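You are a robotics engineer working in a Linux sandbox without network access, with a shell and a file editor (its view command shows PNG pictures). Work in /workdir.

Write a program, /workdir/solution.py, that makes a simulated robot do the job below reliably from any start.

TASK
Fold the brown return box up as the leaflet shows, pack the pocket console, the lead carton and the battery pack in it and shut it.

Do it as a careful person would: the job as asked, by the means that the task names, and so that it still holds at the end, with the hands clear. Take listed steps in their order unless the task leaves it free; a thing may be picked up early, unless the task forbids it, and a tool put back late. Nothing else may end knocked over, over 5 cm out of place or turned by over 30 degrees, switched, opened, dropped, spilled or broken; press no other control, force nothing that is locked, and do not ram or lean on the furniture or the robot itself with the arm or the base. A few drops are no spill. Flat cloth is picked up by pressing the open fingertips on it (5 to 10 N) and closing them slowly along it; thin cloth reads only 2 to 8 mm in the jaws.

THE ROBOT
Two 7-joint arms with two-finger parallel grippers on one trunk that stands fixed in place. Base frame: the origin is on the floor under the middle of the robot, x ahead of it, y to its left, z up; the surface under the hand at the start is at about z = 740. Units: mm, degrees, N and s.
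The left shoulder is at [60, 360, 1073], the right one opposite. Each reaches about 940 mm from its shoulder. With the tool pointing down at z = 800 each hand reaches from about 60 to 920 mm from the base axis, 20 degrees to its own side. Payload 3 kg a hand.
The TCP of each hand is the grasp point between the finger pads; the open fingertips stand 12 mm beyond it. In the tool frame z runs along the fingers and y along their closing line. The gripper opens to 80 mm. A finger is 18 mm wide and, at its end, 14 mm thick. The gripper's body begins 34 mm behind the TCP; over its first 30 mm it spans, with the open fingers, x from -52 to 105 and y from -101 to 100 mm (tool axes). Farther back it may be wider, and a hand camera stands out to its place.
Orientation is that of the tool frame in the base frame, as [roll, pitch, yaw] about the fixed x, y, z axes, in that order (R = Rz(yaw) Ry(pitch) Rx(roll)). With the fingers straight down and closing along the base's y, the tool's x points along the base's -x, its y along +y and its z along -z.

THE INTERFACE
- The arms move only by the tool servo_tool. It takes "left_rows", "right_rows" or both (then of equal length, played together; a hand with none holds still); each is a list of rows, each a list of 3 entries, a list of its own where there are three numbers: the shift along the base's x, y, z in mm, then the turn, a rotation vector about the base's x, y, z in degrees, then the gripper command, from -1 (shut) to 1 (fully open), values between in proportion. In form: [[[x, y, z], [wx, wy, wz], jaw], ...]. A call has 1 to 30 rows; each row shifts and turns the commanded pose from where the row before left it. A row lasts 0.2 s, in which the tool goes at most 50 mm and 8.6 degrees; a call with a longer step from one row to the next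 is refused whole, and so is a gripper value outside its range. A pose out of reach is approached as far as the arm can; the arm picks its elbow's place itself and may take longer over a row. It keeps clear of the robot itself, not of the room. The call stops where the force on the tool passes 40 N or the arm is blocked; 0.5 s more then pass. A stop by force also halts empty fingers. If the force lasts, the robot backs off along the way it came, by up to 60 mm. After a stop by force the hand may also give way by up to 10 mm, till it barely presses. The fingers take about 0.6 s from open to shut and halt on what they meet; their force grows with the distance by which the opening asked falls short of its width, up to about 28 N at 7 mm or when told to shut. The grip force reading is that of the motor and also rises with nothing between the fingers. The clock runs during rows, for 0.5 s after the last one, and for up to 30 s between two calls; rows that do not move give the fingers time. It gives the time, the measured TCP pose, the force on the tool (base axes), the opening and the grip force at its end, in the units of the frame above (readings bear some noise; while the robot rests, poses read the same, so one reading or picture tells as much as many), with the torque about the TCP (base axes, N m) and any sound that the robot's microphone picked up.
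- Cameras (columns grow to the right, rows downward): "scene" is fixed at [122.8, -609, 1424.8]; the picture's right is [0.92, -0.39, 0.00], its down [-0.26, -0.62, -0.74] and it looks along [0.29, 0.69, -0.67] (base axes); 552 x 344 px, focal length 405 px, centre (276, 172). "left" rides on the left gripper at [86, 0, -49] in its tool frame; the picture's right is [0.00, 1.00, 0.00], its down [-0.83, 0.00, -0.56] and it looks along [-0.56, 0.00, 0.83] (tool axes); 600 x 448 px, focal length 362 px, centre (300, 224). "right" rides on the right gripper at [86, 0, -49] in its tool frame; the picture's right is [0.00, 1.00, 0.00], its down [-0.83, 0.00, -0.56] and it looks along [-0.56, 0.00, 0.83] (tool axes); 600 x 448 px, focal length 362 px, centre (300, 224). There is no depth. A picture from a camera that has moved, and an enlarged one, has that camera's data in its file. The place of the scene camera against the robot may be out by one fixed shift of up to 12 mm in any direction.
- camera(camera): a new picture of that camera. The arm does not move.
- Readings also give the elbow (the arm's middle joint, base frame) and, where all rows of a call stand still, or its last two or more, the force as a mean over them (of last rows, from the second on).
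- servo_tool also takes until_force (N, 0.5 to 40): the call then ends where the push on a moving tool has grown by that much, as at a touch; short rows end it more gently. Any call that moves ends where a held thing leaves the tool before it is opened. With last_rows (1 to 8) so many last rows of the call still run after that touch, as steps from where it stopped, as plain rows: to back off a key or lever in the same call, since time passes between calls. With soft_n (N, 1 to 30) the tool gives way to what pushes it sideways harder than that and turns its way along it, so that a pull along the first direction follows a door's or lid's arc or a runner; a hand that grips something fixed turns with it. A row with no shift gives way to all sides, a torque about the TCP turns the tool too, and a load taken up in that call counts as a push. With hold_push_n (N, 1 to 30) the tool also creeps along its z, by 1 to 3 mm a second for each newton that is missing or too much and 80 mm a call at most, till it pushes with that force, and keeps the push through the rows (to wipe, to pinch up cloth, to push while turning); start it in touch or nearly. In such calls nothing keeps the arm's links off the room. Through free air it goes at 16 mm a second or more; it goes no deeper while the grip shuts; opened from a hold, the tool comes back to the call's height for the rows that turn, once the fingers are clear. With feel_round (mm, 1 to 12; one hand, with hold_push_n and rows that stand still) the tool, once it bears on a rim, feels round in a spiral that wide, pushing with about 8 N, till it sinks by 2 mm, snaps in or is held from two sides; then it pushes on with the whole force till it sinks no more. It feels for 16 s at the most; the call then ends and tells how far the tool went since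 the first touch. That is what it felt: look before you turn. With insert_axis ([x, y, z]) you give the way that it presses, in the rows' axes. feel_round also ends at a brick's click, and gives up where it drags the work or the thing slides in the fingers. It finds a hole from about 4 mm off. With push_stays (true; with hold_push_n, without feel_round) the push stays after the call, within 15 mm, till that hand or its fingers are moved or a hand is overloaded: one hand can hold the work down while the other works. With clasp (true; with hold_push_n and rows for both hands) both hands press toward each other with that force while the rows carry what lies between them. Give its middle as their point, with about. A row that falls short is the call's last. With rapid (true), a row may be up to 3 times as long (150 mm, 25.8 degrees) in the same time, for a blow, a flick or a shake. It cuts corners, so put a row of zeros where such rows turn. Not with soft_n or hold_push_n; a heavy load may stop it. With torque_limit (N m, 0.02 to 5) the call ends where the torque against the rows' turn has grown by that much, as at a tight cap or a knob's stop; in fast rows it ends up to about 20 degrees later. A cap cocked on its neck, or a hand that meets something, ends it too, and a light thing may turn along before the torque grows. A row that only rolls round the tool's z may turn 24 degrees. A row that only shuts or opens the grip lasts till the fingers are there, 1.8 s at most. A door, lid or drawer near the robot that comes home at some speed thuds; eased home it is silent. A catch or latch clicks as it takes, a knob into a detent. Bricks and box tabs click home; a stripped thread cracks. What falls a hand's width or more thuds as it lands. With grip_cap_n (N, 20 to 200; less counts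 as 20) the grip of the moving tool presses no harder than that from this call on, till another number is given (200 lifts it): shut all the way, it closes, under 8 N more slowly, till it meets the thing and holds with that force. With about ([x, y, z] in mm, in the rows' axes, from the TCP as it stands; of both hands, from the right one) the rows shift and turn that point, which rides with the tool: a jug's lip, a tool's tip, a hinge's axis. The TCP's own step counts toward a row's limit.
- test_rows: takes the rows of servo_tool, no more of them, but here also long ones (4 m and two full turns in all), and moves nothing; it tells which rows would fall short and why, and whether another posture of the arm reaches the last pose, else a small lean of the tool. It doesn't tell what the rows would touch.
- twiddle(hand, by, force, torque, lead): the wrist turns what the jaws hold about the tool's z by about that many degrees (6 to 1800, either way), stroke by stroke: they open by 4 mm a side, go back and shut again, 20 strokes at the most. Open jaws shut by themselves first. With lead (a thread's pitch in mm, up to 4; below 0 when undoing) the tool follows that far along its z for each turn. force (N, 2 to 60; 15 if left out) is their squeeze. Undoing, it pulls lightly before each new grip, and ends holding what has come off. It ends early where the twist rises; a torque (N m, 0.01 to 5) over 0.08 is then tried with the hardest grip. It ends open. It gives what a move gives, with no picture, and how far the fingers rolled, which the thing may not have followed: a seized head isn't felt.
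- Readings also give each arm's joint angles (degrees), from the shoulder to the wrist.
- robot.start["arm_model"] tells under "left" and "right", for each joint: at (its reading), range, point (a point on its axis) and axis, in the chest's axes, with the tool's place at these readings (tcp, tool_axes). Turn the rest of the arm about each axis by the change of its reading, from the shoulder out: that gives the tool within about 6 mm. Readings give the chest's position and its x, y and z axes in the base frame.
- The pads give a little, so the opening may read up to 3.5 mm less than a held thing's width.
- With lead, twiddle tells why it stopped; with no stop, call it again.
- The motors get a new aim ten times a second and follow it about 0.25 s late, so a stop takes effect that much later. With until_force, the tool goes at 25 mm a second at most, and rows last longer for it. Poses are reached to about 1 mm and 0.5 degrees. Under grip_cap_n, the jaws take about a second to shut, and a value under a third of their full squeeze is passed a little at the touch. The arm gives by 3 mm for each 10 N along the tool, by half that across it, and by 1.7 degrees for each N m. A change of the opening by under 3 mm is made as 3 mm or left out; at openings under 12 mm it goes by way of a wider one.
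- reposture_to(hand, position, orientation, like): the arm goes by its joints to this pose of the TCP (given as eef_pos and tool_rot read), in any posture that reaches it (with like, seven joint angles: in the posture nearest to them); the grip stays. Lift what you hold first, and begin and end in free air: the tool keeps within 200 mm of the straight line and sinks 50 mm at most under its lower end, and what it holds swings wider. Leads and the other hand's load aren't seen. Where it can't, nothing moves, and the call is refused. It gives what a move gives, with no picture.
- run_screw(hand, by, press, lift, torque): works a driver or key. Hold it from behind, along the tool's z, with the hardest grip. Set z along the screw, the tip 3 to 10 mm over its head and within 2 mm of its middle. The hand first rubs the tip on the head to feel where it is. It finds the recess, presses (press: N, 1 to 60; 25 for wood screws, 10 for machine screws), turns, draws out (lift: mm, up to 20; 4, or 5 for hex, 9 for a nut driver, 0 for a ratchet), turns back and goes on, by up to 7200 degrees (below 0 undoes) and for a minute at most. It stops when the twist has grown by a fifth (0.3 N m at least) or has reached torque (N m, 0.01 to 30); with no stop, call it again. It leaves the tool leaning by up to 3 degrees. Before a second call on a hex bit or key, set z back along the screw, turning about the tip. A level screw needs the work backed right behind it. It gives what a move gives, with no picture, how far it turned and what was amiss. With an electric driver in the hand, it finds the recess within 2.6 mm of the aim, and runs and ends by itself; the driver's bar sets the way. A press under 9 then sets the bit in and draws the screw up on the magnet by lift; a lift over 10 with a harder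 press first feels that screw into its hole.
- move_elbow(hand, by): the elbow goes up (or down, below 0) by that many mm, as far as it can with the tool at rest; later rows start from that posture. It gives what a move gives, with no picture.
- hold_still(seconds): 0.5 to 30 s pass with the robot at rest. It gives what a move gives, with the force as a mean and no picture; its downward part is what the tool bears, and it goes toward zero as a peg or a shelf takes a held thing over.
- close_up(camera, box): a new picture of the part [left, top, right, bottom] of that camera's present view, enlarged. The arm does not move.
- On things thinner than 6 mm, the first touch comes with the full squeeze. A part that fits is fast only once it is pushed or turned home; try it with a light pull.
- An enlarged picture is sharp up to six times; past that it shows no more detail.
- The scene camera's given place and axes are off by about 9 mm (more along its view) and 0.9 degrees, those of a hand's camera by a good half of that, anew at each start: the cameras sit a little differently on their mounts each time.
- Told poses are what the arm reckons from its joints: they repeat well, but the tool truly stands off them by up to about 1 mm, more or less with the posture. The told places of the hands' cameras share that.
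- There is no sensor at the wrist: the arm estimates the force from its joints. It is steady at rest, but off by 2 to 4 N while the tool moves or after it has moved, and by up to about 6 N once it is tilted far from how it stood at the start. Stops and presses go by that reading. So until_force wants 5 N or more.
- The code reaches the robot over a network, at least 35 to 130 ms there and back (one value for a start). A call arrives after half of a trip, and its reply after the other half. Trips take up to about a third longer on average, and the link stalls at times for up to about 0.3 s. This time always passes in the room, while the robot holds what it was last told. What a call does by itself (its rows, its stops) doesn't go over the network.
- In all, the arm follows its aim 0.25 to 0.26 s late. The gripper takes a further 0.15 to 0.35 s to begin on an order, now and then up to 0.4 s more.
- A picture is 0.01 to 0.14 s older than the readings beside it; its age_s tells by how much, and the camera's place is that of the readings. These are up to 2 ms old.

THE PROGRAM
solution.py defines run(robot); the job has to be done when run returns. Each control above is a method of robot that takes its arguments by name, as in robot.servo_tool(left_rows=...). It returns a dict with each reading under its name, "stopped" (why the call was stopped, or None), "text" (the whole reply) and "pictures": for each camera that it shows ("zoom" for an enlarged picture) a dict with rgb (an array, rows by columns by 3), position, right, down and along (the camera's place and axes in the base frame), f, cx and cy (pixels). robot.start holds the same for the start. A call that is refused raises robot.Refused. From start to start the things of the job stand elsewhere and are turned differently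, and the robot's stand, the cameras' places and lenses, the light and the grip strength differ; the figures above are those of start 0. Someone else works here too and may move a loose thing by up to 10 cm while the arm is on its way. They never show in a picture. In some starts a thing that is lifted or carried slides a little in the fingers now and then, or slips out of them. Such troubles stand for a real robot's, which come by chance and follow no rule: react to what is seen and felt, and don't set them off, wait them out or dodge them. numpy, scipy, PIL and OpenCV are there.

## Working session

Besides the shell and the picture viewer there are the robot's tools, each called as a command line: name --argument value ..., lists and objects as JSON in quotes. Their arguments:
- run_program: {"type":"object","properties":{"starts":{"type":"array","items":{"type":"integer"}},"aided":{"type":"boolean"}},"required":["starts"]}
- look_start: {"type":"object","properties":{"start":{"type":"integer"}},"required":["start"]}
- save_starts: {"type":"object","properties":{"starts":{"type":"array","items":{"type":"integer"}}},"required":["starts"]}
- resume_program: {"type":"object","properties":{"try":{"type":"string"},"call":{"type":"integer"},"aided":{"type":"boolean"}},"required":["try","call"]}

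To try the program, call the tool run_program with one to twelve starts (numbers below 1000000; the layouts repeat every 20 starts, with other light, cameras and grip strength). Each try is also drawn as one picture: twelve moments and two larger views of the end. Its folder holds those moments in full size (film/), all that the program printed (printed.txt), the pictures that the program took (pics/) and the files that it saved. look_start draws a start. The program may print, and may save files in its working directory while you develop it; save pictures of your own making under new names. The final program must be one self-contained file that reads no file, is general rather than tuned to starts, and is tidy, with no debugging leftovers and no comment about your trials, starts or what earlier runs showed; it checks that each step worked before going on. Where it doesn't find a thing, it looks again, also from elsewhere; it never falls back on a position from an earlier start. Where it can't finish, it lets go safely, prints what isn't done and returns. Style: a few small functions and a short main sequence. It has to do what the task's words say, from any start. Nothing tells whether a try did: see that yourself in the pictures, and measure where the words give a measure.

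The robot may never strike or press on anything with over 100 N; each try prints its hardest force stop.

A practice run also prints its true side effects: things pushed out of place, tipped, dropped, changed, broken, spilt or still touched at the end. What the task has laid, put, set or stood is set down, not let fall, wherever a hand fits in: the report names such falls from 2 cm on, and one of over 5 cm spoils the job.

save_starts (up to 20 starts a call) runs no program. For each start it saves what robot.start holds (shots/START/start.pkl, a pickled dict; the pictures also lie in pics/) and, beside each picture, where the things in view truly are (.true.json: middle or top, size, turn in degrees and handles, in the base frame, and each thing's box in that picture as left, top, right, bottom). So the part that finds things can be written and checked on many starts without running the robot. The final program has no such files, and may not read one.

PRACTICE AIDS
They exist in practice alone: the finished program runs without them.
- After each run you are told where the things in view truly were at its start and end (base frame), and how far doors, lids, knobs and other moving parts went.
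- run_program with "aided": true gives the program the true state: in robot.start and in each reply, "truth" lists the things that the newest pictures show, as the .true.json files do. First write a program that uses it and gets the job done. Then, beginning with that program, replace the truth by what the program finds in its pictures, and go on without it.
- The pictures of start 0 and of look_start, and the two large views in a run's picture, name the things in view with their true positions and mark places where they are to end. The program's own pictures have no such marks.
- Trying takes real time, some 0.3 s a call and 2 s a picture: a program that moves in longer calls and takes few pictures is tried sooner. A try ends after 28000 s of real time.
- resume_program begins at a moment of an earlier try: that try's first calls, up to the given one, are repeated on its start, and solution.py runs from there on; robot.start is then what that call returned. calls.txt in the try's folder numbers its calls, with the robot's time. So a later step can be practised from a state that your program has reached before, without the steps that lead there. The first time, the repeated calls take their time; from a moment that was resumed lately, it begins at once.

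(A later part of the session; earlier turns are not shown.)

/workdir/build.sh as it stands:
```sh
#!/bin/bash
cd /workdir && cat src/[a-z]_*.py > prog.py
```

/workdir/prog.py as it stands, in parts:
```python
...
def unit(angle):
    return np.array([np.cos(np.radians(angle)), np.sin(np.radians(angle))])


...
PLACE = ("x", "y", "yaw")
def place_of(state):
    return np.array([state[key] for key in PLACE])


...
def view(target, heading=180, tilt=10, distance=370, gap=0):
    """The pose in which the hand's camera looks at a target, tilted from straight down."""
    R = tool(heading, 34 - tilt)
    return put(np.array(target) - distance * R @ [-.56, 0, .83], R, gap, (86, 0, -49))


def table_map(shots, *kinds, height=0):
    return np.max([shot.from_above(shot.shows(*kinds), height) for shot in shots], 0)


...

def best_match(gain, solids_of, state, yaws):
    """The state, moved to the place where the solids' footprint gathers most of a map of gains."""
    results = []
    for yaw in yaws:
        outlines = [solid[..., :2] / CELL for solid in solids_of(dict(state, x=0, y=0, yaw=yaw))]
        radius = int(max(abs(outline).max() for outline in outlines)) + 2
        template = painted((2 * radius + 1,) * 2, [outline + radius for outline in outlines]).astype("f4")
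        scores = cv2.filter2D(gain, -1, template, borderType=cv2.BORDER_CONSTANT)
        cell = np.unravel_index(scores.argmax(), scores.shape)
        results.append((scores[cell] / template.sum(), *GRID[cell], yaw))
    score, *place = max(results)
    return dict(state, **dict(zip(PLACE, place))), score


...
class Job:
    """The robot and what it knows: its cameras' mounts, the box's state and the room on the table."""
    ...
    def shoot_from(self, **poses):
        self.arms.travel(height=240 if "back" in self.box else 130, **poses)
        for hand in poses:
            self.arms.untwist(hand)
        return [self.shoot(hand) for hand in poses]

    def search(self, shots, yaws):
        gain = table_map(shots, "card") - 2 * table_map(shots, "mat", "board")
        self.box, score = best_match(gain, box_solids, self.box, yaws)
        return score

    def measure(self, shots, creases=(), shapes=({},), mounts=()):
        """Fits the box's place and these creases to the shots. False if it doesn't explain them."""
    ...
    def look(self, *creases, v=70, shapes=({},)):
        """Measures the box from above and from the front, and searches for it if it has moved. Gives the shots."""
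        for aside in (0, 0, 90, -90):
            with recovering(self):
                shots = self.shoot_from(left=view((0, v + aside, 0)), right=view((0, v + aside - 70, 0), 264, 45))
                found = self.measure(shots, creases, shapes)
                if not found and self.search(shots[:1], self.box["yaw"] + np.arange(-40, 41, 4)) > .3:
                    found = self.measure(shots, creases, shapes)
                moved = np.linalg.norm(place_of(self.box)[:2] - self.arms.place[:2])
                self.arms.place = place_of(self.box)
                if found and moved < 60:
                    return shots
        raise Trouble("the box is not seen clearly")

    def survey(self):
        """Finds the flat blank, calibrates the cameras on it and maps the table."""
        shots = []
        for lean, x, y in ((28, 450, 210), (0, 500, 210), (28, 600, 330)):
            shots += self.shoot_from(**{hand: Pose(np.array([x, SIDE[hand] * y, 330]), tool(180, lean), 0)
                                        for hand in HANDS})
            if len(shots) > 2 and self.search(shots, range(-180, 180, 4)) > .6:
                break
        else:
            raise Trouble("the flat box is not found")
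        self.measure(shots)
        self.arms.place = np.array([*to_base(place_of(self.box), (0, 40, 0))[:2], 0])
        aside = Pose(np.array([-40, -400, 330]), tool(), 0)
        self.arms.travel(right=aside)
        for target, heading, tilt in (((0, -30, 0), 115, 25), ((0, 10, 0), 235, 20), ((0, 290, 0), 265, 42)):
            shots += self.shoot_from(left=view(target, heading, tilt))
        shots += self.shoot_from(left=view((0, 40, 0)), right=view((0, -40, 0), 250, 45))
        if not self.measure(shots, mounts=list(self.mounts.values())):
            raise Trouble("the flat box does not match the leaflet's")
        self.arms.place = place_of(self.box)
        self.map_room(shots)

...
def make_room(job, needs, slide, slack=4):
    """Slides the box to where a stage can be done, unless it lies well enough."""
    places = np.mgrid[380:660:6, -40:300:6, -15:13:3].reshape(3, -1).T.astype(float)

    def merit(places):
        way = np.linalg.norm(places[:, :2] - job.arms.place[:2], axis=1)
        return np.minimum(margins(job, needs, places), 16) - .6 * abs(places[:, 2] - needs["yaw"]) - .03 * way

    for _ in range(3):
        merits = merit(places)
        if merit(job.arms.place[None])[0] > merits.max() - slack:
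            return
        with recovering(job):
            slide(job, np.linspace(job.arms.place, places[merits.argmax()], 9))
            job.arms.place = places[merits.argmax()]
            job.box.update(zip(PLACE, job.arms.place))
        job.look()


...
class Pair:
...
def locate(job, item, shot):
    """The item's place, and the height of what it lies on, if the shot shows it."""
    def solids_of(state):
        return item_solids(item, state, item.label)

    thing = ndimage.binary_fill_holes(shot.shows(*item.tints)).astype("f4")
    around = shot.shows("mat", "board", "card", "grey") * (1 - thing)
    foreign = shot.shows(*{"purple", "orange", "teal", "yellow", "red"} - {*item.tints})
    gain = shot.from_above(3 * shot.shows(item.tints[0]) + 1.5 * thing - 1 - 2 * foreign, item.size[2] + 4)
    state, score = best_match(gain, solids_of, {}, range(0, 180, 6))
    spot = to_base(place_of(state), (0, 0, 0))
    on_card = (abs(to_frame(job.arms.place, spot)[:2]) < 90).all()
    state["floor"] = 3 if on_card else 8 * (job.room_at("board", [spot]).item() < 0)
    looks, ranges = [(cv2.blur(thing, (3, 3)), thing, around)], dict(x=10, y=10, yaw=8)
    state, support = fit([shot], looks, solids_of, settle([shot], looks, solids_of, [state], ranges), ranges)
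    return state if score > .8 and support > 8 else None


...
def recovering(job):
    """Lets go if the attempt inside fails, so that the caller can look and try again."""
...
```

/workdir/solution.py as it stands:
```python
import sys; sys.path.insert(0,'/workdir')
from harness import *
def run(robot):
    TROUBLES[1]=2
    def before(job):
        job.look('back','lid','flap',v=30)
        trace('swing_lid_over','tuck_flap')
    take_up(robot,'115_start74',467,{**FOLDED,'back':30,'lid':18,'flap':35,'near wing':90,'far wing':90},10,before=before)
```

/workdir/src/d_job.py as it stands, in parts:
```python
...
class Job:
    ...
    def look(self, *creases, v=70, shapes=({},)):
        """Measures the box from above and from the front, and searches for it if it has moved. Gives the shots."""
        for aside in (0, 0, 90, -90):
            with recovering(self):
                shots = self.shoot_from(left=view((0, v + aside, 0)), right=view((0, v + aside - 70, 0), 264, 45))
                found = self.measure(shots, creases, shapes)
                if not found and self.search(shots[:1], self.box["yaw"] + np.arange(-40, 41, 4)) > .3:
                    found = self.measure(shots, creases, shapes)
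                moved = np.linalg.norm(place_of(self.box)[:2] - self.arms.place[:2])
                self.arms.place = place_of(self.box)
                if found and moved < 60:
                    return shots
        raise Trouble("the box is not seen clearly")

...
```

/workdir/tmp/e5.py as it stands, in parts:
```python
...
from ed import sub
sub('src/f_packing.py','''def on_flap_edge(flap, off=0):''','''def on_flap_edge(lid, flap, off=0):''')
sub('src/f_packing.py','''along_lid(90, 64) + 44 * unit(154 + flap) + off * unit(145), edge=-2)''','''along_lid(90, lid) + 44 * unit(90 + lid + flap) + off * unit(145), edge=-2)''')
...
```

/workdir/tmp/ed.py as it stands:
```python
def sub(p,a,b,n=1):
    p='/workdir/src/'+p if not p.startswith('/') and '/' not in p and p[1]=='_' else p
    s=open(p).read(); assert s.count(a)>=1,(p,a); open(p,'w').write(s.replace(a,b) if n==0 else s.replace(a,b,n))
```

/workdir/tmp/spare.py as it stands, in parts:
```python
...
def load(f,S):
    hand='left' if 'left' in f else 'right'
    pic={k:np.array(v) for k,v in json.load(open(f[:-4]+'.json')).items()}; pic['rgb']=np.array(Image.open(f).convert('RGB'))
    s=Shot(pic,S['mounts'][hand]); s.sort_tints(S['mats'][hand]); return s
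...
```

resume_program --try "115_start74" --call 467 --aided true

```text
start 74: the program ran to its end; ended at 1050 s after 56 calls; force stops 0; side effects: none; picture: runs/117_start74/film.png
truly, at the start (base frame, mm): brown return box middle [445.0, 69.0, 741.0], turned 27.0 degrees; pocket console middle [549.0, -270.0, 757.0], turned -177.0 degrees; brown return box inside top [444.0, 71.0, 743.0], turned 27.0 degrees; lead carton middle [549.0, -360.0, 758.0], turned 176.0 degrees; battery pack middle [549.0, -445.0, 756.0], turned -174.0 degrees; brown return box front wall middle [491.0, -22.0, 741.0], turned to -0.0 degrees (shut 90.0, open 0.0); brown return box right side middle [554.0, 124.0, 741.0], turned to 0.0 degrees (shut 90.0, open 0.0); brown return box wall top middle [504.0, -48.0, 741.0], turned to -0.0 degrees (shut 90.0, open 0.0); brown return box back wall middle [399.0, 161.0, 741.0], turned to -0.0 degrees (shut 90.0, open 0.0); brown return box right front ear middle [600.0, 32.0, 741.0], turned to -0.0 degrees (shut 90.0, open 0.0); brown return box inner wall middle [517.0, -73.0, 741.0], turned to -0.0 degrees (shut 90.0, open 0.0); brown return box right back ear middle [508.0, 215.0, 741.0], turned to 0.0 degrees (shut 90.0, open 0.0); brown return box left side middle [336.0, 14.0, 741.0], turned to 0.0 degrees (shut 90.0, open 0.0); brown return box left front ear middle [382.0, -77.0, 741.0], turned to -0.0 degrees (shut 90.0, open 0.0); box leaflet middle [731.0, 131.0, 873.0], turned -87.0 degrees; brown return box left back ear middle [290.0, 105.0, 741.0], turned to 0.0 degrees (shut 90.0, open 0.0)
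truly, at the end (base frame, mm): brown return box middle [444.0, -38.0, 741.0], turned 6.0 degrees; brown return box inside top [444.0, -36.0, 743.0], turned 6.0 degrees; brown return box wall top middle [451.0, -111.0, 793.0], turned to 90.0 degrees (shut 90.0, open 0.0); brown return box lid middle [443.0, -31.0, 790.0], turned to 94.0 degrees (shut 90.0, open 0.0); brown return box front wall middle [452.0, -114.0, 767.0], turned to 89.4 degrees (shut 90.0, open 0.0); brown return box inner wall middle [451.0, -107.0, 767.0], turned to 89.2 degrees (shut 90.0, open 0.0); brown return box lid flap middle [451.0, -103.0, 767.0], turned to 85.8 degrees (shut 90.0, open 0.0); brown return box back wall middle [436.0, 39.0, 767.0], turned to 87.6 degrees (shut 90.0, open 0.0); order board middle [549.0, -349.0, 744.0], turned -180.0 degrees; brown return box left lid wing middle [353.0, -43.0, 771.0], turned to 91.6 degrees (shut 90.0, open 0.0); brown return box right lid wing middle [535.0, -24.0, 771.0], turned to 90.4 degrees (shut 90.0, open 0.0); brown return box left side middle [348.0, -48.0, 767.0], turned to 89.5 degrees (shut 90.0, open 0.0); brown return box right side middle [540.0, -28.0, 767.0], turned to 89.5 degrees (shut 90.0, open 0.0); box leaflet middle [731.0, 131.0, 873.0], turned -87.0 degrees; yellow cloth middle [749.0, -413.0, 766.0], its own corners [[750.0, -431.0, 741.0], [741.0, -308.0, 741.0], [727.0, -493.0, 755.0], [770.0, -527.0, 741.0]], 20% lying open
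truly, parts that move: brown return box front wall turns from 90 (shut) to 0 (open) degrees: -0 at the start, -0 to 89.5 on the way, 89.4 at the end; brown return box right side turns from 90 (shut) to 0 (open) degrees: 0 at the start, 0 to 89.5 on the way, 89.5 at the end; brown return box wall top turns from 90 (shut) to 0 (open) degrees: -0 at the start, -0 to 90 on the way, 90 at the end; brown return box back wall turns from 90 (shut) to 0 (open) degrees: -0 at the start, -0 to 90.5 on the way, 87.6 at the end; brown return box right front ear turns from 90 (shut) to 0 (open) degrees: -0 at the start, -0 to -0 on the way, -0 at the end; brown return box inner wall turns from 90 (shut) to 0 (open) degrees: -0 at the start, -0 to 89.2 on the way, 89.2 at the end; brown return box right back ear turns from 90 (shut) to 0 (open) degrees: 0 at the start, 0 to 90.1 on the way, 89.6 at the end; brown return box left side turns from 90 (shut) to 0 (open) degrees: 0 at the start, 0 to 89.5 on the way, 89.5 at the end
```

```bash
cd /workdir && ./l 200
```

```text
/workdir/runs/117_start74
box {'x': 444, 'y': -36, 'yaw': 5, 'near side': 90, 'far side': 90, 'front': 89, 'top': 90, 'inner': 89, 'near front ear': 90, 'near back ear': 84, 'far front ear': 85, 'far back ear': 84, 'back': 30,
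#475 (444,-36,6) ns=89 front=89 top=90 inner=89 lid=29 nw=92 fw=90 flap=30
== 10 shut the lid from call 475
#484 swing_lid_over:1145 r:(11,-81,66) F(-1,-1,19) o60 fs=89 back=27 (0,0)
#487 swing_lid_over:1145 r:(11,-81,66) F(-0,-2,20) o60  (0,0)
#489 swing_lid_over:1146 l:(-10,272,145) F(2,-3,2) o0 r:(11,-81,66) F(0,-1,18) o60  (0,0)
#491 swing_lid_over:1147 l:(-10,221,110) F(1,-2,3) o0 r:(11,-81,66) F(-0,-1,19) o60  (0,0)
#493 swing_lid_over:1148 l:(-10,123,166) F(1,-2,2) o0 r:(11,-81,66) F(0,-1,17) o60 back=45 lid=48 (0,0)
#495 swing_lid_over:1149 l:(-10,133,93) F(2,-2,3) o80 r:(11,-81,66) F(0,0,19) o60 fbe=86 lid=51 (0,0)
#497 swing_lid_over:1150 l:(-10,76,85) F(2,1,2) o80 r:(11,-81,66) F(0,0,19) o60 nbe=89 fbe=89 back=86 lid=39 (0,0)
#499 swing_lid_over:1151 l:(-10,52,74) F(1,-1,2) o80 r:(11,-81,66) F(0,-0,20) o60 back=90 lid=62 (0,0)
#501 tuck_flap:1158 l:(-10,53,74) F(1,-1,3) o80 r:(10,-82,73) F(-0,-1,-1) o60  (0,0)
#503 tuck_flap:1159 l:(-10,53,74) F(-0,-1,3) o80 r:(10,-115,133) F(-1,-1,0) o60  (0,0)
#505 tuck_flap:1160 l:(-10,54,74) F(1,3,3) o80 r:(10,-74,87) F(-0,-4,0) o60 back=88 lid=66 flap=100 (0,0)
#507 tuck_flap:1162 l:(-10,51,72) F(0,3,1) o80 r:(10,-76,79) F(-0,-4,1) o60 lid=71 (0,0)
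#509 tuck_flap:1162 l:(-10,48,70) F(1,2,1) o80 r:(10,-79,71) F(0,-5,0) o60 lid=74 (0,0)
#511 tuck_flap:1162 l:(-11,46,68) F(2,2,4) o80 r:(10,-80,68) F(-1,-2,0) o60 lid=78 flap=96 (0,0)
#513 tuck_flap:1163 l:(-11,46,68) F(2,1,4) o80 r:(10,-125,89) F(1,-0,0) o60  (0,-1)
#523 lid=94(110) flap=86
== end at call 523
```

```bash
cd /workdir && python3 - <<'E'
import sys; sys.path.insert(0,'tmp')
from ed import sub
sub('src/d_job.py','''        for aside in (0, 0, 90, -90):
            with recovering(self):
                shots = self.shoot_from(left=view((0, v + aside, 0)), right=view((0, v + aside - 70, 0), 264, 45))
                found = self.measure(shots, creases, shapes)
                if not found and self.search(shots[:1], self.box["yaw"] + np.arange(-40, 41, 4)) > .3:
                    found = self.measure(shots, creases, shapes)
''','''        def guesses(offsets):
            return [{**known, **shape, **dict(zip(PLACE, self.arms.place + offset))} for shape in shapes for offset in offsets]

        known, astray = self.box, np.mgrid[-120:121:30, -120:121:30, -30:31:15].reshape(3, -1).T
        for aside in (0, 0, 90, -90):
            with recovering(self):
                shots = self.shoot_from(left=view((0, v + aside, 0)), right=view((0, v + aside - 70, 0), 264, 45))
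                found = self.measure(shots, creases, guesses([0])) or self.measure(shots, creases, guesses(astray))
''')
sub('src/d_job.py','''    def search(self, shots, yaws):
        gain = table_map(shots, "card") - 2 * table_map(shots, "mat", "board")
        self.box, score = best_match(gain, box_solids, self.box, yaws)
''','''    def search(self, shots):
        gain = table_map(shots, "card") - 2 * table_map(shots, "mat", "board")
        self.box, score = best_match(gain, box_solids, range(-180, 180, 4))
''')
sub('src/d_job.py','self.search(shots, range(-180, 180, 4)) > .6','self.search(shots) > .6')
sub('src/c_seeing.py','''def best_match(gain, solids_of, state, yaws):
    """The state, moved to the place where the solids' footprint gathers most of a map of gains."""''','''def best_match(gain, solids_of, yaws):
    """The place where the solids' footprint gathers most of a map of gains, and its mean gain."""''')
sub('src/c_seeing.py','solids_of(dict(state, x=0, y=0, yaw=yaw))','solids_of(dict(x=0, y=0, yaw=yaw))')
sub('src/c_seeing.py','return dict(state, **dict(zip(PLACE, place))), score','return dict(zip(PLACE, place)), score')
sub('src/f_packing.py','best_match(gain, solids_of, {}, range(0, 180, 6))','best_match(gain, solids_of, range(0, 180, 6))')
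sub('src/d_job.py','''            job.box.update(zip(PLACE, job.arms.place))
''','')
E
./build.sh; cat > tmp/t_look.py <<'E'
import sys; sys.path.insert(0,'/workdir'); sys.path.insert(0,'/workdir/tmp')
from spare import *
import prog, time, types
from multiprocessing import Pool
SH=[{}] + [dict(back=back, lid=lid, flap=flap) for back, lid, flap in ((89, 91, 88), (52, 52, 30))]
FOLDED={'near side':89.5,'far side':89.5,'front':89.5,'top':88,'inner':92,**{f'{a} {b} ear':85 for a in('near','far') for b in('front','back')}}
def tryit(shots,box,creases,shapes):
    job=Job.__new__(Job); job.box=box; job.arms=types.SimpleNamespace(place=place_of(box)); n=[0]
    def sf(**k): n[0]+=1; return shots
    job.shoot_from=sf; t=time.time()
    try: Job.look(job,*creases,shapes=shapes); ok=True
    except Trouble: ok=False
    return job.box,ok,n[0],time.time()-t
def one(d):
    rng=np.random.default_rng(int(d[-2:]))
    cams=[int(l.split()[0]) for l in open(d+'/calls.txt') if l.split()[0].isdigit() and l.split()[-1]=='camera']
    files=[f for f in sorted(glob.glob(d+'/pics/*.png')) if '/000_' not in f]; line=[]
    for k,creases,shapes in ((2,(),[{}]),(3,('near side','far side'),[{}]),(5,('front',),[{}]),(8,('near wing','far wing'),[{}]),(10,(),[{}]),(10,('back','lid'),SH),(11,('back','lid'),SH)):
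        S=pickle.load(open(f'{d}/job{k}.pkl','rb')); i=max(j for j,c in enumerate(cams) if c<=S['n'])
        shots=[load(f,S) for f in files[i-1:i+1]]; box=dict(S['box']); off=np.array([*unit(rng.uniform(0,360))*rng.uniform(25,110),rng.uniform(-25,25)])
        box.update(zip(PLACE,place_of(box)+off)); b,ok,n,t=tryit(shots,box,creases,shapes); e=np.abs(place_of(b)-place_of(S['box'])).max()
        line.append(f"{k}:{'ok' if ok else 'NO'}{n}/{e:.0f}/{t:.0f}s")
    return d[-2:]+' '+' '.join(line)
if __name__=='__main__':
    S=pickle.load(open('/workdir/runs/115_start74/base.pkl','rb'))
    for run,pair in (('116_start74',('579_left','580_right')),('115_start74',('556_left','557_right'))):
        shots=[load(f'/workdir/runs/{run}/pics/{n}.png',S) for n in pair]
        b,*r=tryit(shots,{**FOLDED,'flap':37,'near wing':90,'far wing':90,'x':444,'y':-36,'yaw':6,'back':30,'lid':29},('back','lid'),SH)
        print({k:round(b[k]) for k in('x','y','yaw','back','lid','flap')},r)
    with Pool(4) as p: print(*p.map(one,sorted(glob.glob('/workdir/runs/112_*'))),sep='\n')
E
cd tmp; nproc; OMP_NUM_THREADS=1 timeout 570 python3 t_look.py
```

```text
2
{'x': 462, 'y': -163, 'yaw': 6, 'back': 26, 'lid': 44, 'flap': 37} [True, 2, 4.454221725463867]
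{'x': 453, 'y': -109, 'yaw': 8, 'back': 30, 'lid': 32, 'flap': 37} [True, 2, 4.53383207321167]
20 2:ok2/0/4s 3:ok1/0/4s 5:ok2/0/5s 8:ok2/0/6s 10:ok1/0/4s 10:ok2/0/9s 11:ok1/0/1s
23 2:ok2/0/4s 3:ok2/0/5s 5:ok1/0/4s 8:ok1/28/1s 10:ok2/0/4s 10:ok2/0/9s 11:ok2/0/10s
24 2:ok1/21/1s 3:ok2/0/5s 5:ok1/1/1s 8:ok2/0/5s 10:ok1/0/3s 10:ok1/0/1s 11:ok1/3/1s
27 2:ok1/0/3s 3:ok2/0/5s 5:ok1/0/4s 8:ok1/0/4s 10:ok2/0/4s 10:ok2/0/9s 11:ok2/0/9s
28 2:ok2/0/4s 3:ok1/0/1s 5:ok2/0/5s 8:ok1/0/4s 10:ok1/0/4s 10:ok1/2/1s 11:ok1/0/8s
32 2:ok2/0/4s 3:ok2/0/5s 5:ok2/0/4s 8:ok1/0/3s 10:ok2/0/3s 10:ok1/0/6s 11:ok1/0/6s
42 2:ok2/0/4s 3:ok1/0/4s 5:ok2/0/3s 8:ok1/0/3s 10:ok2/0/3s 10:ok2/0/6s 11:ok2/0/6s
59 2:ok2/0/4s 3:ok1/0/4s 5:ok2/0/3s 8:ok2/0/4s 10:ok2/0/3s 10:ok1/8/1s 11:ok1/0/6s
```

```bash
cd /workdir && sed -i 's/if found and moved < 60:/if found and moved < 15:/' src/d_job.py && ./build.sh && cd tmp && sed -i 's/rng.uniform(25,110)/rng.uniform(15,60)/; s/rng.uniform(-25,25)/rng.uniform(-14,14)/; s/Pool(4)/Pool(2)/' t_look.py && OMP_NUM_THREADS=1 timeout 570 python3 t_look.py
```

```text
{'x': 462, 'y': -163, 'yaw': 6, 'back': 26, 'lid': 44, 'flap': 37} [True, 2, 4.531919002532959]
{'x': 453, 'y': -109, 'yaw': 8, 'back': 30, 'lid': 32, 'flap': 37} [True, 2, 4.5680060386657715]
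20 2:ok2/0/1s 3:ok2/0/1s 5:ok2/0/2s 8:ok2/0/3s 10:ok2/0/1s 10:ok2/0/4s 11:ok2/0/1s
23 2:ok2/0/2s 3:ok2/0/1s 5:ok2/0/1s 8:ok2/0/1s 10:ok2/0/1s 10:ok2/0/1s 11:ok2/0/4s
24 2:ok2/0/1s 3:ok2/0/1s 5:ok2/0/1s 8:ok2/0/3s 10:ok1/5/0s 10:ok2/0/1s 11:ok2/0/1s
27 2:ok2/0/1s 3:ok3/0/2s 5:ok2/0/1s 8:ok2/0/1s 10:ok2/0/2s 10:ok2/0/1s 11:ok2/0/1s
28 2:ok2/0/2s 3:ok2/0/1s 5:ok2/0/2s 8:ok2/0/1s 10:ok2/0/1s 10:ok2/0/1s 11:ok2/0/1s
32 2:ok2/0/1s 3:ok2/0/1s 5:ok2/0/1s 8:ok2/0/1s 10:ok2/0/2s 10:ok2/0/1s 11:ok2/0/1s
42 2:ok2/0/1s 3:ok2/0/1s 5:ok2/0/2s 8:ok2/0/1s 10:ok2/0/1s 10:ok2/0/1s 11:ok2/0/4s
59 2:ok2/0/2s 3:ok2/0/1s 5:ok2/0/2s 8:ok2/0/1s 10:ok2/0/1s 10:ok2/0/1s 11:ok2/0/1s
```

```bash
cd /workdir && cp prog.py tmp/good_118.py && cp tmp/wrapper.py solution.py && cat solution.py
```

```text
import sys; sys.path.insert(0,'/workdir')
from harness import *
def run(robot):
    TROUBLES[1]=9
    play(robot)
```

run_program --starts '[64,67,68,69,71,72,73,75,78,79]' --aided true

```text
start 64: the program ran to its end; ended at 961 s after 470 calls; force stops 1, the hardest at 42 N; side effects: none; picture: runs/118_start64/film.png
truly, at the start (base frame, mm): brown return box middle [469.0, 257.0, 741.0], turned -19.0 degrees; pocket console middle [434.0, -202.0, 757.0], turned -15.0 degrees; brown return box inside top [469.0, 259.0, 743.0], turned -19.0 degrees; lead carton middle [462.0, -116.0, 758.0], turned -22.0 degrees; battery pack middle [489.0, -35.0, 756.0], turned -12.0 degrees; brown return box front wall middle [435.0, 160.0, 741.0], turned to -0.0 degrees (shut 90.0, open 0.0); brown return box back wall middle [502.0, 354.0, 741.0], turned to -0.0 degrees (shut 90.0, open 0.0); brown return box right side middle [584.0, 217.0, 741.0], turned to 0.0 degrees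 (shut 90.0, open 0.0); brown return box left side middle [353.0, 297.0, 741.0], turned to 0.0 degrees (shut 90.0, open 0.0); brown return box wall top middle [426.0, 133.0, 741.0], turned to -0.0 degrees (shut 90.0, open 0.0); brown return box right front ear middle [550.0, 120.0, 741.0], turned to -0.0 degrees (shut 90.0, open 0.0); brown return box right back ear middle [617.0, 313.0, 741.0], turned to 0.0 degrees (shut 90.0, open 0.0); brown return box inner wall middle [416.0, 106.0, 741.0], turned to -0.0 degrees (shut 90.0, open 0.0); brown return box left front ear middle [320.0, 200.0, 741.0], turned to -0.0 degrees (shut 90.0, open 0.0); brown return box left back ear middle [387.0, 393.0, 741.0], turned to 0.0 degrees (shut 90.0, open 0.0); order board middle [459.0, -126.0, 744.0], turned -18.0 degrees
truly, at the end (base frame, mm): brown return box inside top [440.0, 168.0, 743.0], turned 5.0 degrees; brown return box wall top middle [447.0, 93.0, 792.0], turned to 91.6 degrees (shut 90.0, open 0.0); brown return box front wall middle [447.0, 90.0, 767.0], turned to 89.4 degrees (shut 90.0, open 0.0); brown return box inner wall middle [446.0, 97.0, 767.0], turned to 87.6 degrees (shut 90.0, open 0.0); brown return box lid flap middle [446.0, 101.0, 766.0], turned to 85.4 degrees (shut 90.0, open 0.0); brown return box left front ear middle [380.0, 87.0, 767.0], turned to 89.6 degrees (shut 90.0, open 0.0); brown return box lid middle [440.0, 173.0, 790.0], turned to 94.3 degrees (shut 90.0, open 0.0); brown return box left lid wing middle [349.0, 163.0, 770.0], turned to 91.4 degrees (shut 90.0, open 0.0); brown return box left side middle [344.0, 158.0, 767.0], turned to 89.6 degrees (shut 90.0, open 0.0); brown return box back wall middle [434.0, 244.0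, 767.0], turned to 87.7 degrees (shut 90.0, open 0.0); brown return box right lid wing middle [532.0, 179.0, 770.0], turned to 90.2 degrees (shut 90.0, open 0.0); brown return box right side middle [537.0, 175.0, 767.0], turned to 89.6 degrees (shut 90.0, open 0.0); order board middle [459.0, -125.0, 744.0], turned -18.0 degrees; box leaflet middle [790.0, 293.0, 873.0], turned -87.0 degrees
truly, parts that move: brown return box front wall turns from 90 (shut) to 0 (open) degrees: -0 at the start, -0 to 90.6 on the way, 89.4 at the end; brown return box back wall turns from 90 (shut) to 0 (open) degrees: -0 at the start, -1.4 to 90.5 on the way, 87.7 at the end; brown return box right side turns from 90 (shut) to 0 (open) degrees: 0 at the start, 0 to 154.4 on the way, 89.6 at the end; brown return box left side turns from 90 (shut) to 0 (open) degrees: 0 at the start, 0 to 147.1 on the way, 89.6 at the end; brown return box wall top turns from 90 (shut) to 0 (open) degrees: -0 at the start, -0.1 to 92.7 on the way, 91.6 at the end; brown return box right front ear turns from 90 (shut) to 0 (open) degrees: -0 at the start, -57.8 to 144.3 on the way, 89.6 at the end; brown return box right back ear turns from 90 (shut) to 0 (open) degrees: 0 at the start, -55.1 to 145 on the way, 89.5 at the end; brown return box inner wall turns from 90 (shut) to 0 (open) degrees: -0 at the start, -0 to 109.2 on the way, 87.6 at the end

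start 67: the program ran to its end; ended at 987 s after 469 calls; force stops 0; side effects: none; picture: runs/118_start67/film.png
truly, at the start (base frame, mm): brown return box middle [567.0, 226.0, 741.0], turned 12.0 degrees; pocket console middle [650.0, -214.0, 757.0], turned 83.0 degrees; brown return box inside top [566.0, 228.0, 743.0], turned 12.0 degrees; lead carton middle [561.0, -198.0, 758.0], turned 76.0 degrees; battery pack middle [478.0, -183.0, 756.0], turned 86.0 degrees; order board middle [571.0, -200.0, 744.0], turned 80.0 degrees; brown return box right side middle [686.0, 251.0, 741.0], turned to 0.0 degrees (shut 90.0, open 0.0); brown return box back wall middle [546.0, 326.0, 741.0], turned to -0.0 degrees (shut 90.0, open 0.0); brown return box right back ear middle [666.0, 350.0, 741.0], turned to 0.0 degrees (shut 90.0, open 0.0); brown return box front wall middle [587.0, 126.0, 741.0], turned to -0.0 degrees (shut 90.0, open 0.0); brown return box right front ear middle [707.0, 150.0, 741.0], turned to -0.0 degrees (shut 90.0, open 0.0); brown return box wall top middle [593.0, 98.0, 741.0], turned to -0.0 degrees (shut 90.0, open 0.0); brown return box left side middle [447.0, 202.0, 741.0], turned to 0.0 degrees (shut 90.0, open 0.0); brown return box inner wall middle [599.0, 70.0, 741.0], turned to -0.0 degrees (shut 90.0, open 0.0); brown return box left back ear middle [427.0, 302.0, 741.0], turned to 0.0 degrees (shut 90.0, open 0.0); brown return box lid middle [527.0, 421.0, 741.0], turned to 0.0 degrees (shut 90.0, open 0.0)
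truly, at the end (base frame, mm): brown return box middle [528.0, 96.0, 741.0], turned 5.0 degrees; brown return box inside top [528.0, 98.0, 743.0], turned 5.0 degrees; brown return box wall top middle [535.0, 23.0, 792.0], turned to 93.4 degrees (shut 90.0, open 0.0); brown return box lid middle [528.0, 103.0, 790.0], turned to 94.4 degrees (shut 90.0, open 0.0); order board middle [571.0, -200.0, 744.0], turned 80.0 degrees; brown return box front wall middle [535.0, 20.0, 767.0], turned to 89.5 degrees (shut 90.0, open 0.0); brown return box inner wall middle [534.0, 27.0, 767.0], turned to 85.8 degrees (shut 90.0, open 0.0); brown return box lid flap middle [534.0, 32.0, 766.0], turned to 85.3 degrees (shut 90.0, open 0.0); brown return box back wall middle [522.0, 174.0, 767.0], turned to 87.7 degrees (shut 90.0, open 0.0); brown return box left lid wing middle [437.0, 93.0, 770.0], turned to 90.8 degrees (shut 90.0, open 0.0); brown return box right lid wing middle [620.0, 109.0, 770.0], turned to 90.0 degrees (shut 90.0, open 0.0); brown return box left side middle [432.0, 88.0, 767.0], turned to 89.7 degrees (shut 90.0, open 0.0); brown return box right side middle [625.0, 105.0, 767.0], turned to 89.6 degrees (shut 90.0, open 0.0); yellow cloth middle [899.0, -263.0, 766.0], its own corners [[900.0, -281.0, 741.0], [891.0, -158.0, 741.0], [877.0, -343.0, 755.0], [920.0, -377.0, 741.0]], 20% lying open
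truly, parts that move: brown return box right side turns from 90 (shut) to 0 (open) degrees: 0 at the start, 0 to 154 on the way, 89.6 at the end; brown return box back wall turns from 90 (shut) to 0 (open) degrees: -0 at the start, -1.4 to 90.5 on the way, 87.7 at the end; brown return box right back ear turns from 90 (shut) to 0 (open) degrees: 0 at the start, -55 to 145 on the way, 89.5 at the end; brown return box front wall turns from 90 (shut) to 0 (open) degrees: -0 at the start, -0.1 to 90.6 on the way, 89.5 at the end; brown return box right front ear turns from 90 (shut) to 0 (open) degrees: -0 at the start, -56.1 to 145.1 on the way, 89.6 at the end; brown return box wall top turns from 90 (shut) to 0 (open) degrees: -0 at the start, -0.1 to 93.4 on the way, 93.4 at the end; brown return box left side turns from 90 (shut) to 0 (open) degrees: 0 at the start, 0 to 146.7 on the way, 89.7 at the end; brown return box inner wall turns from 90 (shut) to 0 (open) degrees: -0 at the start, -0 to 111.6 on the way, 85.8 at the end

start 68: the program ran to its end; ended at 937 s after 461 calls; force stops 0; side effects: none; picture: runs/118_start68/film.png
truly, at the start (base frame, mm): brown return box middle [416.0, 185.0, 741.0], turned 17.0 degrees; pocket console middle [579.0, -198.0, 757.0], turned 12.0 degrees; brown return box inside top [415.0, 186.0, 743.0], turned 17.0 degrees; lead carton middle [565.0, -109.0, 758.0], turned 5.0 degrees; battery pack middle [551.0, -25.0, 756.0], turned 15.0 degrees; brown return box right side middle [533.0, 220.0, 741.0], turned to 0.0 degrees (shut 90.0, open 0.0); order board middle [566.0, -119.0, 744.0], turned 9.0 degrees; brown return box right back ear middle [503.0, 318.0, 741.0], turned to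 0.0 degrees (shut 90.0, open 0.0); brown return box right front ear middle [562.0, 122.0, 741.0], turned to -0.0 degrees (shut 90.0, open 0.0); brown return box back wall middle [386.0, 283.0, 741.0], turned to -0.0 degrees (shut 90.0, open 0.0); brown return box front wall middle [446.0, 87.0, 741.0], turned to -0.0 degrees (shut 90.0, open 0.0); brown return box wall top middle [454.0, 59.0, 741.0], turned to -0.0 degrees (shut 90.0, open 0.0); brown return box right lid wing middle [464.0, 411.0, 741.0], turned to 0.0 degrees (shut 90.0, open 0.0); brown return box inner wall middle [462.0, 32.0, 741.0], turned to -0.0 degrees (shut 90.0, open 0.0); box leaflet middle [840.0, 252.0, 873.0], turned -76.0 degrees; brown return box lid middle [358.0, 375.0, 741.0], turned to -0.0 degrees (shut 90.0, open 0.0)
truly, at the end (base frame, mm): brown return box middle [471.0, 146.0, 741.0], turned 5.0 degrees; brown return box inside top [471.0, 147.0, 743.0], turned 5.0 degrees; brown return box wall top middle [477.0, 72.0, 792.0], turned to 91.6 degrees (shut 90.0, open 0.0); brown return box lid middle [470.0, 153.0, 791.0], turned to 93.9 degrees (shut 90.0, open 0.0); brown return box front wall middle [478.0, 69.0, 767.0], turned to 89.4 degrees (shut 90.0, open 0.0); order board middle [566.0, -119.0, 744.0], turned 9.0 degrees; brown return box inner wall middle [477.0, 76.0, 767.0], turned to 87.6 degrees (shut 90.0, open 0.0); brown return box lid flap middle [476.0, 81.0, 768.0], turned to 85.9 degrees (shut 90.0, open 0.0); brown return box back wall middle [464.0, 223.0, 767.0], turned to 87.6 degrees (shut 90.0, open 0.0); brown return box left lid wing middle [379.0, 142.0, 771.0], turned to 91.7 degrees (shut 90.0, open 0.0); brown return box right lid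 wing middle [562.0, 158.0, 771.0], turned to 90.1 degrees (shut 90.0, open 0.0); brown return box left side middle [374.0, 137.0, 767.0], turned to 89.6 degrees (shut 90.0, open 0.0); brown return box right side middle [567.0, 154.0, 767.0], turned to 89.5 degrees (shut 90.0, open 0.0); yellow cloth middle [749.0, -214.0, 766.0], its own corners [[750.0, -232.0, 741.0], [741.0, -108.0, 741.0], [727.0, -293.0, 755.0], [770.0, -327.0, 741.0]], 20% lying open; box leaflet middle [840.0, 252.0, 873.0], turned -76.0 degrees; red power lead middle [576.0, -424.0, 743.0]
truly, parts that move: brown return box right side turns from 90 (shut) to 0 (open) degrees: 0 at the start, 0 to 154.1 on the way, 89.5 at the end; brown return box right back ear turns from 90 (shut) to 0 (open) degrees: 0 at the start, -54.9 to 144.6 on the way, 89.5 at the end; brown return box right front ear turns from 90 (shut) to 0 (open) degrees: -0 at the start, -56.6 to 144.9 on the way, 89.6 at the end; brown return box back wall turns from 90 (shut) to 0 (open) degrees: -0 at the start, -1.5 to 90.5 on the way, 87.6 at the end; brown return box front wall turns from 90 (shut) to 0 (open) degrees: -0 at the start, -0 to 90.6 on the way, 89.4 at the end; brown return box wall top turns from 90 (shut) to 0 (open) degrees: -0 at the start, -0.1 to 93.2 on the way, 91.6 at the end; brown return box right lid wing turns from 90 (shut) to 0 (open) degrees: 0 at the start, 0 to 159.4 on the way, 90.1 at the end; brown return box inner wall turns from 90 (shut) to 0 (open) degrees: -0 at the start, -0 to 109.5 on the way, 87.6 at the end

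start 69: the program ran to its end; ended at 971 s after 460 calls; force stops 1, the hardest at 40 N; side effects: none; picture: runs/118_start69/film.png
truly, at the start (base frame, mm): brown return box middle [436.0, 158.0, 741.0], turned 14.0 degrees; pocket console middle [562.0, -94.0, 757.0], turned 165.0 degrees; brown return box inside top [435.0, 160.0, 743.0], turned 14.0 degrees; lead carton middle [534.0, -179.0, 758.0], turned 158.0 degrees; battery pack middle [507.0, -260.0, 756.0], turned 168.0 degrees; order board middle [537.0, -170.0, 744.0], turned 162.0 degrees; yellow cloth middle [799.0, -264.0, 766.0], its own corners [[800.0, -282.0, 741.0], [791.0, -158.0, 741.0], [777.0, -343.0, 755.0], [820.0, -377.0, 741.0]], 20% lying open; brown return box inner wall middle [475.0, 4.0, 741.0], turned to 0.0 degrees (shut 90.0, open 0.0); brown return box right side middle [554.0, 188.0, 741.0], turned to -0.0 degrees (shut 90.0, open 0.0); brown return box back wall middle [411.0, 257.0, 741.0], turned to -0.0 degrees (shut 90.0, open 0.0); brown return box right back ear middle [529.0, 287.0, 741.0], turned to 0.0 degrees (shut 90.0, open 0.0); brown return box wall top middle [468.0, 31.0, 741.0], turned to -0.0 degrees (shut 90.0, open 0.0); brown return box front wall middle [461.0, 59.0, 741.0], turned to -0.0 degrees (shut 90.0, open 0.0); brown return box right front ear middle [579.0, 89.0, 741.0], turned to -0.0 degrees (shut 90.0, open 0.0); red power lead middle [626.0, -474.0, 743.0]; brown return box left side middle [317.0, 128.0, 741.0], turned to -0.0 degrees (shut 90.0, open 0.0)
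truly, at the end (base frame, mm): brown return box middle [487.0, 132.0, 741.0], turned 5.0 degrees; brown return box inside top [487.0, 134.0, 743.0], turned 5.0 degrees; brown return box wall top middle [494.0, 59.0, 792.0], turned to 92.2 degrees (shut 90.0, open 0.0); brown return box lid middle [487.0, 139.0, 790.0], turned to 94.3 degrees (shut 90.0, open 0.0); order board middle [537.0, -170.0, 744.0], turned 162.0 degrees; brown return box front wall middle [494.0, 56.0, 767.0], turned to 89.4 degrees (shut 90.0, open 0.0); brown return box inner wall middle [493.0, 63.0, 767.0], turned to 87.0 degrees (shut 90.0, open 0.0); brown return box lid flap middle [493.0, 67.0, 767.0], turned to 85.4 degrees (shut 90.0, open 0.0); brown return box back wall middle [480.0, 210.0, 767.0], turned to 87.7 degrees (shut 90.0, open 0.0); brown return box left lid wing middle [396.0, 129.0, 770.0], turned to 91.3 degrees (shut 90.0, open 0.0); brown return box right lid wing middle [578.0, 145.0, 770.0], turned to 90.3 degrees (shut 90.0, open 0.0); brown return box left side middle [391.0, 124.0, 767.0], turned to 89.6 degrees (shut 90.0, open 0.0); brown return box right side middle [584.0, 141.0, 767.0], turned to 89.6 degrees (shut 90.0, open 0.0); yellow cloth middle [799.0, -264.0, 766.0], its own corners [[800.0, -282.0, 741.0], [791.0, -158.0, 741.0], [777.0, -343.0, 755.0], [820.0, -377.0, 741.0]], 20% lying open; box leaflet middle [866.0, 178.0, 873.0], turned -86.0 degrees
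truly, parts that move: brown return box inner wall turns from 90 (shut) to 0 (open) degrees: 0 at the start, 0 to 108.3 on the way, 87 at the end; brown return box right side turns from 90 (shut) to 0 (open) degrees: -0 at the start, -0 to 154.3 on the way, 89.6 at the end; brown return box back wall turns from 90 (shut) to 0 (open) degrees: -0 at the start, -2.9 to 90.5 on the way, 87.7 at the end; brown return box right back ear turns from 90 (shut) to 0 (open) degrees: 0 at the start, -55 to 145.1 on the way, 89.5 at the end; brown return box wall top turns from 90 (shut) to 0 (open) degrees: -0 at the start, -0.1 to 93.5 on the way, 92.2 at the end; brown return box front wall turns from 90 (shut) to 0 (open) degrees: -0 at the start, -0 to 90.5 on the way, 89.4 at the end; brown return box right front ear turns from 90 (shut) to 0 (open) degrees: -0 at the start, -57.3 to 145.1 on the way, 89.6 at the end; brown return box left side turns from 90 (shut) to 0 (open) degrees: -0 at the start, -0 to 146.9 on the way, 89.6 at the end

start 71: the program ran to its end; ended at 1003 s after 475 calls; force stops 0; side effects: none; picture: runs/118_start71/film.png
truly, at the start (base frame, mm): brown return box middle [543.0, 211.0, 741.0], turned 24.0 degrees; pocket console middle [570.0, -139.0, 757.0], turned -114.0 degrees; brown return box inside top [542.0, 213.0, 743.0], turned 24.0 degrees; lead carton middle [650.0, -180.0, 758.0], turned -121.0 degrees; battery pack middle [725.0, -219.0, 756.0], turned -111.0 degrees; order board middle [641.0, -175.0, 744.0], turned -117.0 degrees; brown return box back wall middle [502.0, 305.0, 741.0], turned to -0.0 degrees (shut 90.0, open 0.0); brown return box right back ear middle [614.0, 354.0, 741.0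], turned to 0.0 degrees (shut 90.0, open 0.0); brown return box right side middle [655.0, 260.0, 741.0], turned to -0.0 degrees (shut 90.0, open 0.0); brown return box lid middle [463.0, 394.0, 741.0], turned to -0.0 degrees (shut 90.0, open 0.0); brown return box right lid wing middle [564.0, 442.0, 741.0], turned to 0.0 degrees (shut 90.0, open 0.0); brown return box left back ear middle [391.0, 256.0, 741.0], turned to 0.0 degrees (shut 90.0, open 0.0); brown return box front wall middle [584.0, 118.0, 741.0], turned to -0.0 degrees (shut 90.0, open 0.0); brown return box right front ear middle [696.0, 166.0, 741.0], turned to -0.0 degrees (shut 90.0, open 0.0); brown return box left side middle [431.0, 162.0, 741.0], turned to 0.0 degrees (shut 90.0, open 0.0); brown return box left lid wing middle [360.0, 352.0, 741.0], turned to 0.0 degrees (shut 90.0, open 0.0)
truly, at the end (base frame, mm): brown return box middle [529.0, 94.0, 741.0], turned 5.0 degrees; brown return box inside top [529.0, 96.0, 743.0], turned 5.0 degrees; brown return box wall top middle [535.0, 21.0, 793.0], turned to 89.9 degrees (shut 90.0, open 0.0); brown return box lid middle [528.0, 101.0, 790.0], turned to 94.1 degrees (shut 90.0, open 0.0); brown return box front wall middle [536.0, 18.0, 767.0], turned to 89.4 degrees (shut 90.0, open 0.0); brown return box inner wall middle [535.0, 25.0, 767.0], turned to 89.3 degrees (shut 90.0, open 0.0); brown return box lid flap middle [535.0, 29.0, 767.0], turned to 85.6 degrees (shut 90.0, open 0.0); order board middle [641.0, -175.0, 744.0], turned -117.0 degrees; brown return box back wall middle [522.0, 172.0, 767.0], turned to 87.6 degrees (shut 90.0, open 0.0); brown return box left lid wing middle [438.0, 91.0, 771.0], turned to 92.7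 degrees (shut 90.0, open 0.0); brown return box right lid wing middle [620.0, 107.0, 771.0], turned to 90.4 degrees (shut 90.0, open 0.0); brown return box left side middle [433.0, 86.0, 767.0], turned to 89.7 degrees (shut 90.0, open 0.0); brown return box right side middle [625.0, 103.0, 767.0], turned to 89.5 degrees (shut 90.0, open 0.0); yellow cloth middle [899.0, -264.0, 766.0], its own corners [[900.0, -282.0, 741.0], [891.0, -158.0, 741.0], [877.0, -343.0, 755.0], [920.0, -377.0, 741.0]], 20% lying open
truly, parts that move: brown return box back wall turns from 90 (shut) to 0 (open) degrees: -0 at the start, -1.8 to 90.5 on the way, 87.6 at the end; brown return box right back ear turns from 90 (shut) to 0 (open) degrees: 0 at the start, -55.5 to 143.7 on the way, 89.5 at the end; brown return box right side turns from 90 (shut) to 0 (open) degrees: -0 at the start, -0 to 154 on the way, 89.5 at the end; brown return box lid turns from 90 (shut) to 0 (open) degrees: -0 at the start, -0.1 to 94.1 on the way, 94.1 at the end; brown return box right lid wing turns from 90 (shut) to 0 (open) degrees: 0 at the start, 0 to 158.5 on the way, 90.4 at the end; brown return box left back ear turns from 90 (shut) to 0 (open) degrees: 0 at the start, -23.8 to 145.3 on the way, 89.5 at the end; brown return box front wall turns from 90 (shut) to 0 (open) degrees: -0 at the start, -0.1 to 90.6 on the way, 89.4 at the end; brown return box right front ear turns from 90 (shut) to 0 (open) degrees: -0 at the start, -56.4 to 144.8 on the way, 89.6 at the end

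start 72: the program ran to its end; ended at 1002 s after 484 calls; force stops 1, the hardest at 42 N; side effects: none; picture: runs/118_start72/film.png
truly, at the start (base frame, mm): brown return box middle [489.0, 133.0, 741.0], turned 21.0 degrees; pocket console middle [513.0, -263.0, 757.0], turned 64.0 degrees; brown return box inside top [489.0, 135.0, 743.0], turned 21.0 degrees; lead carton middle [435.0, -219.0, 758.0], turned 57.0 degrees; battery pack middle [361.0, -177.0, 756.0], turned 67.0 degrees; brown return box right side middle [603.0, 177.0, 741.0], turned to 0.0 degrees (shut 90.0, open 0.0); brown return box right back ear middle [567.0, 272.0, 741.0], turned to 0.0 degrees (shut 90.0, open 0.0); brown return box back wall middle [453.0, 229.0, 741.0], turned to -0.0 degrees (shut 90.0, open 0.0); brown return box right front ear middle [640.0, 81.0, 741.0], turned to -0.0 degrees (shut 90.0, open 0.0); brown return box front wall middle [526.0, 38.0, 741.0], turned to -0.0 degrees (shut 90.0, open 0.0); order board middle [444.0, -224.0, 744.0], turned 61.0 degrees; brown return box right lid wing middle [521.0, 362.0, 741.0], turned to 0.0 degrees (shut 90.0, open 0.0); brown return box lid middle [418.0, 320.0, 741.0], turned to 0.0 degrees (shut 90.0, open 0.0); brown return box wall top middle [536.0, 11.0, 741.0], turned to -0.0 degrees (shut 90.0, open 0.0); box leaflet middle [798.0, 67.0, 873.0], turned -110.0 degrees; yellow cloth middle [749.0, -313.0, 766.0], its own corners [[750.0, -331.0, 741.0], [741.0, -208.0, 741.0], [727.0, -393.0, 755.0], [770.0, -427.0, 741.0]], 20% lying open
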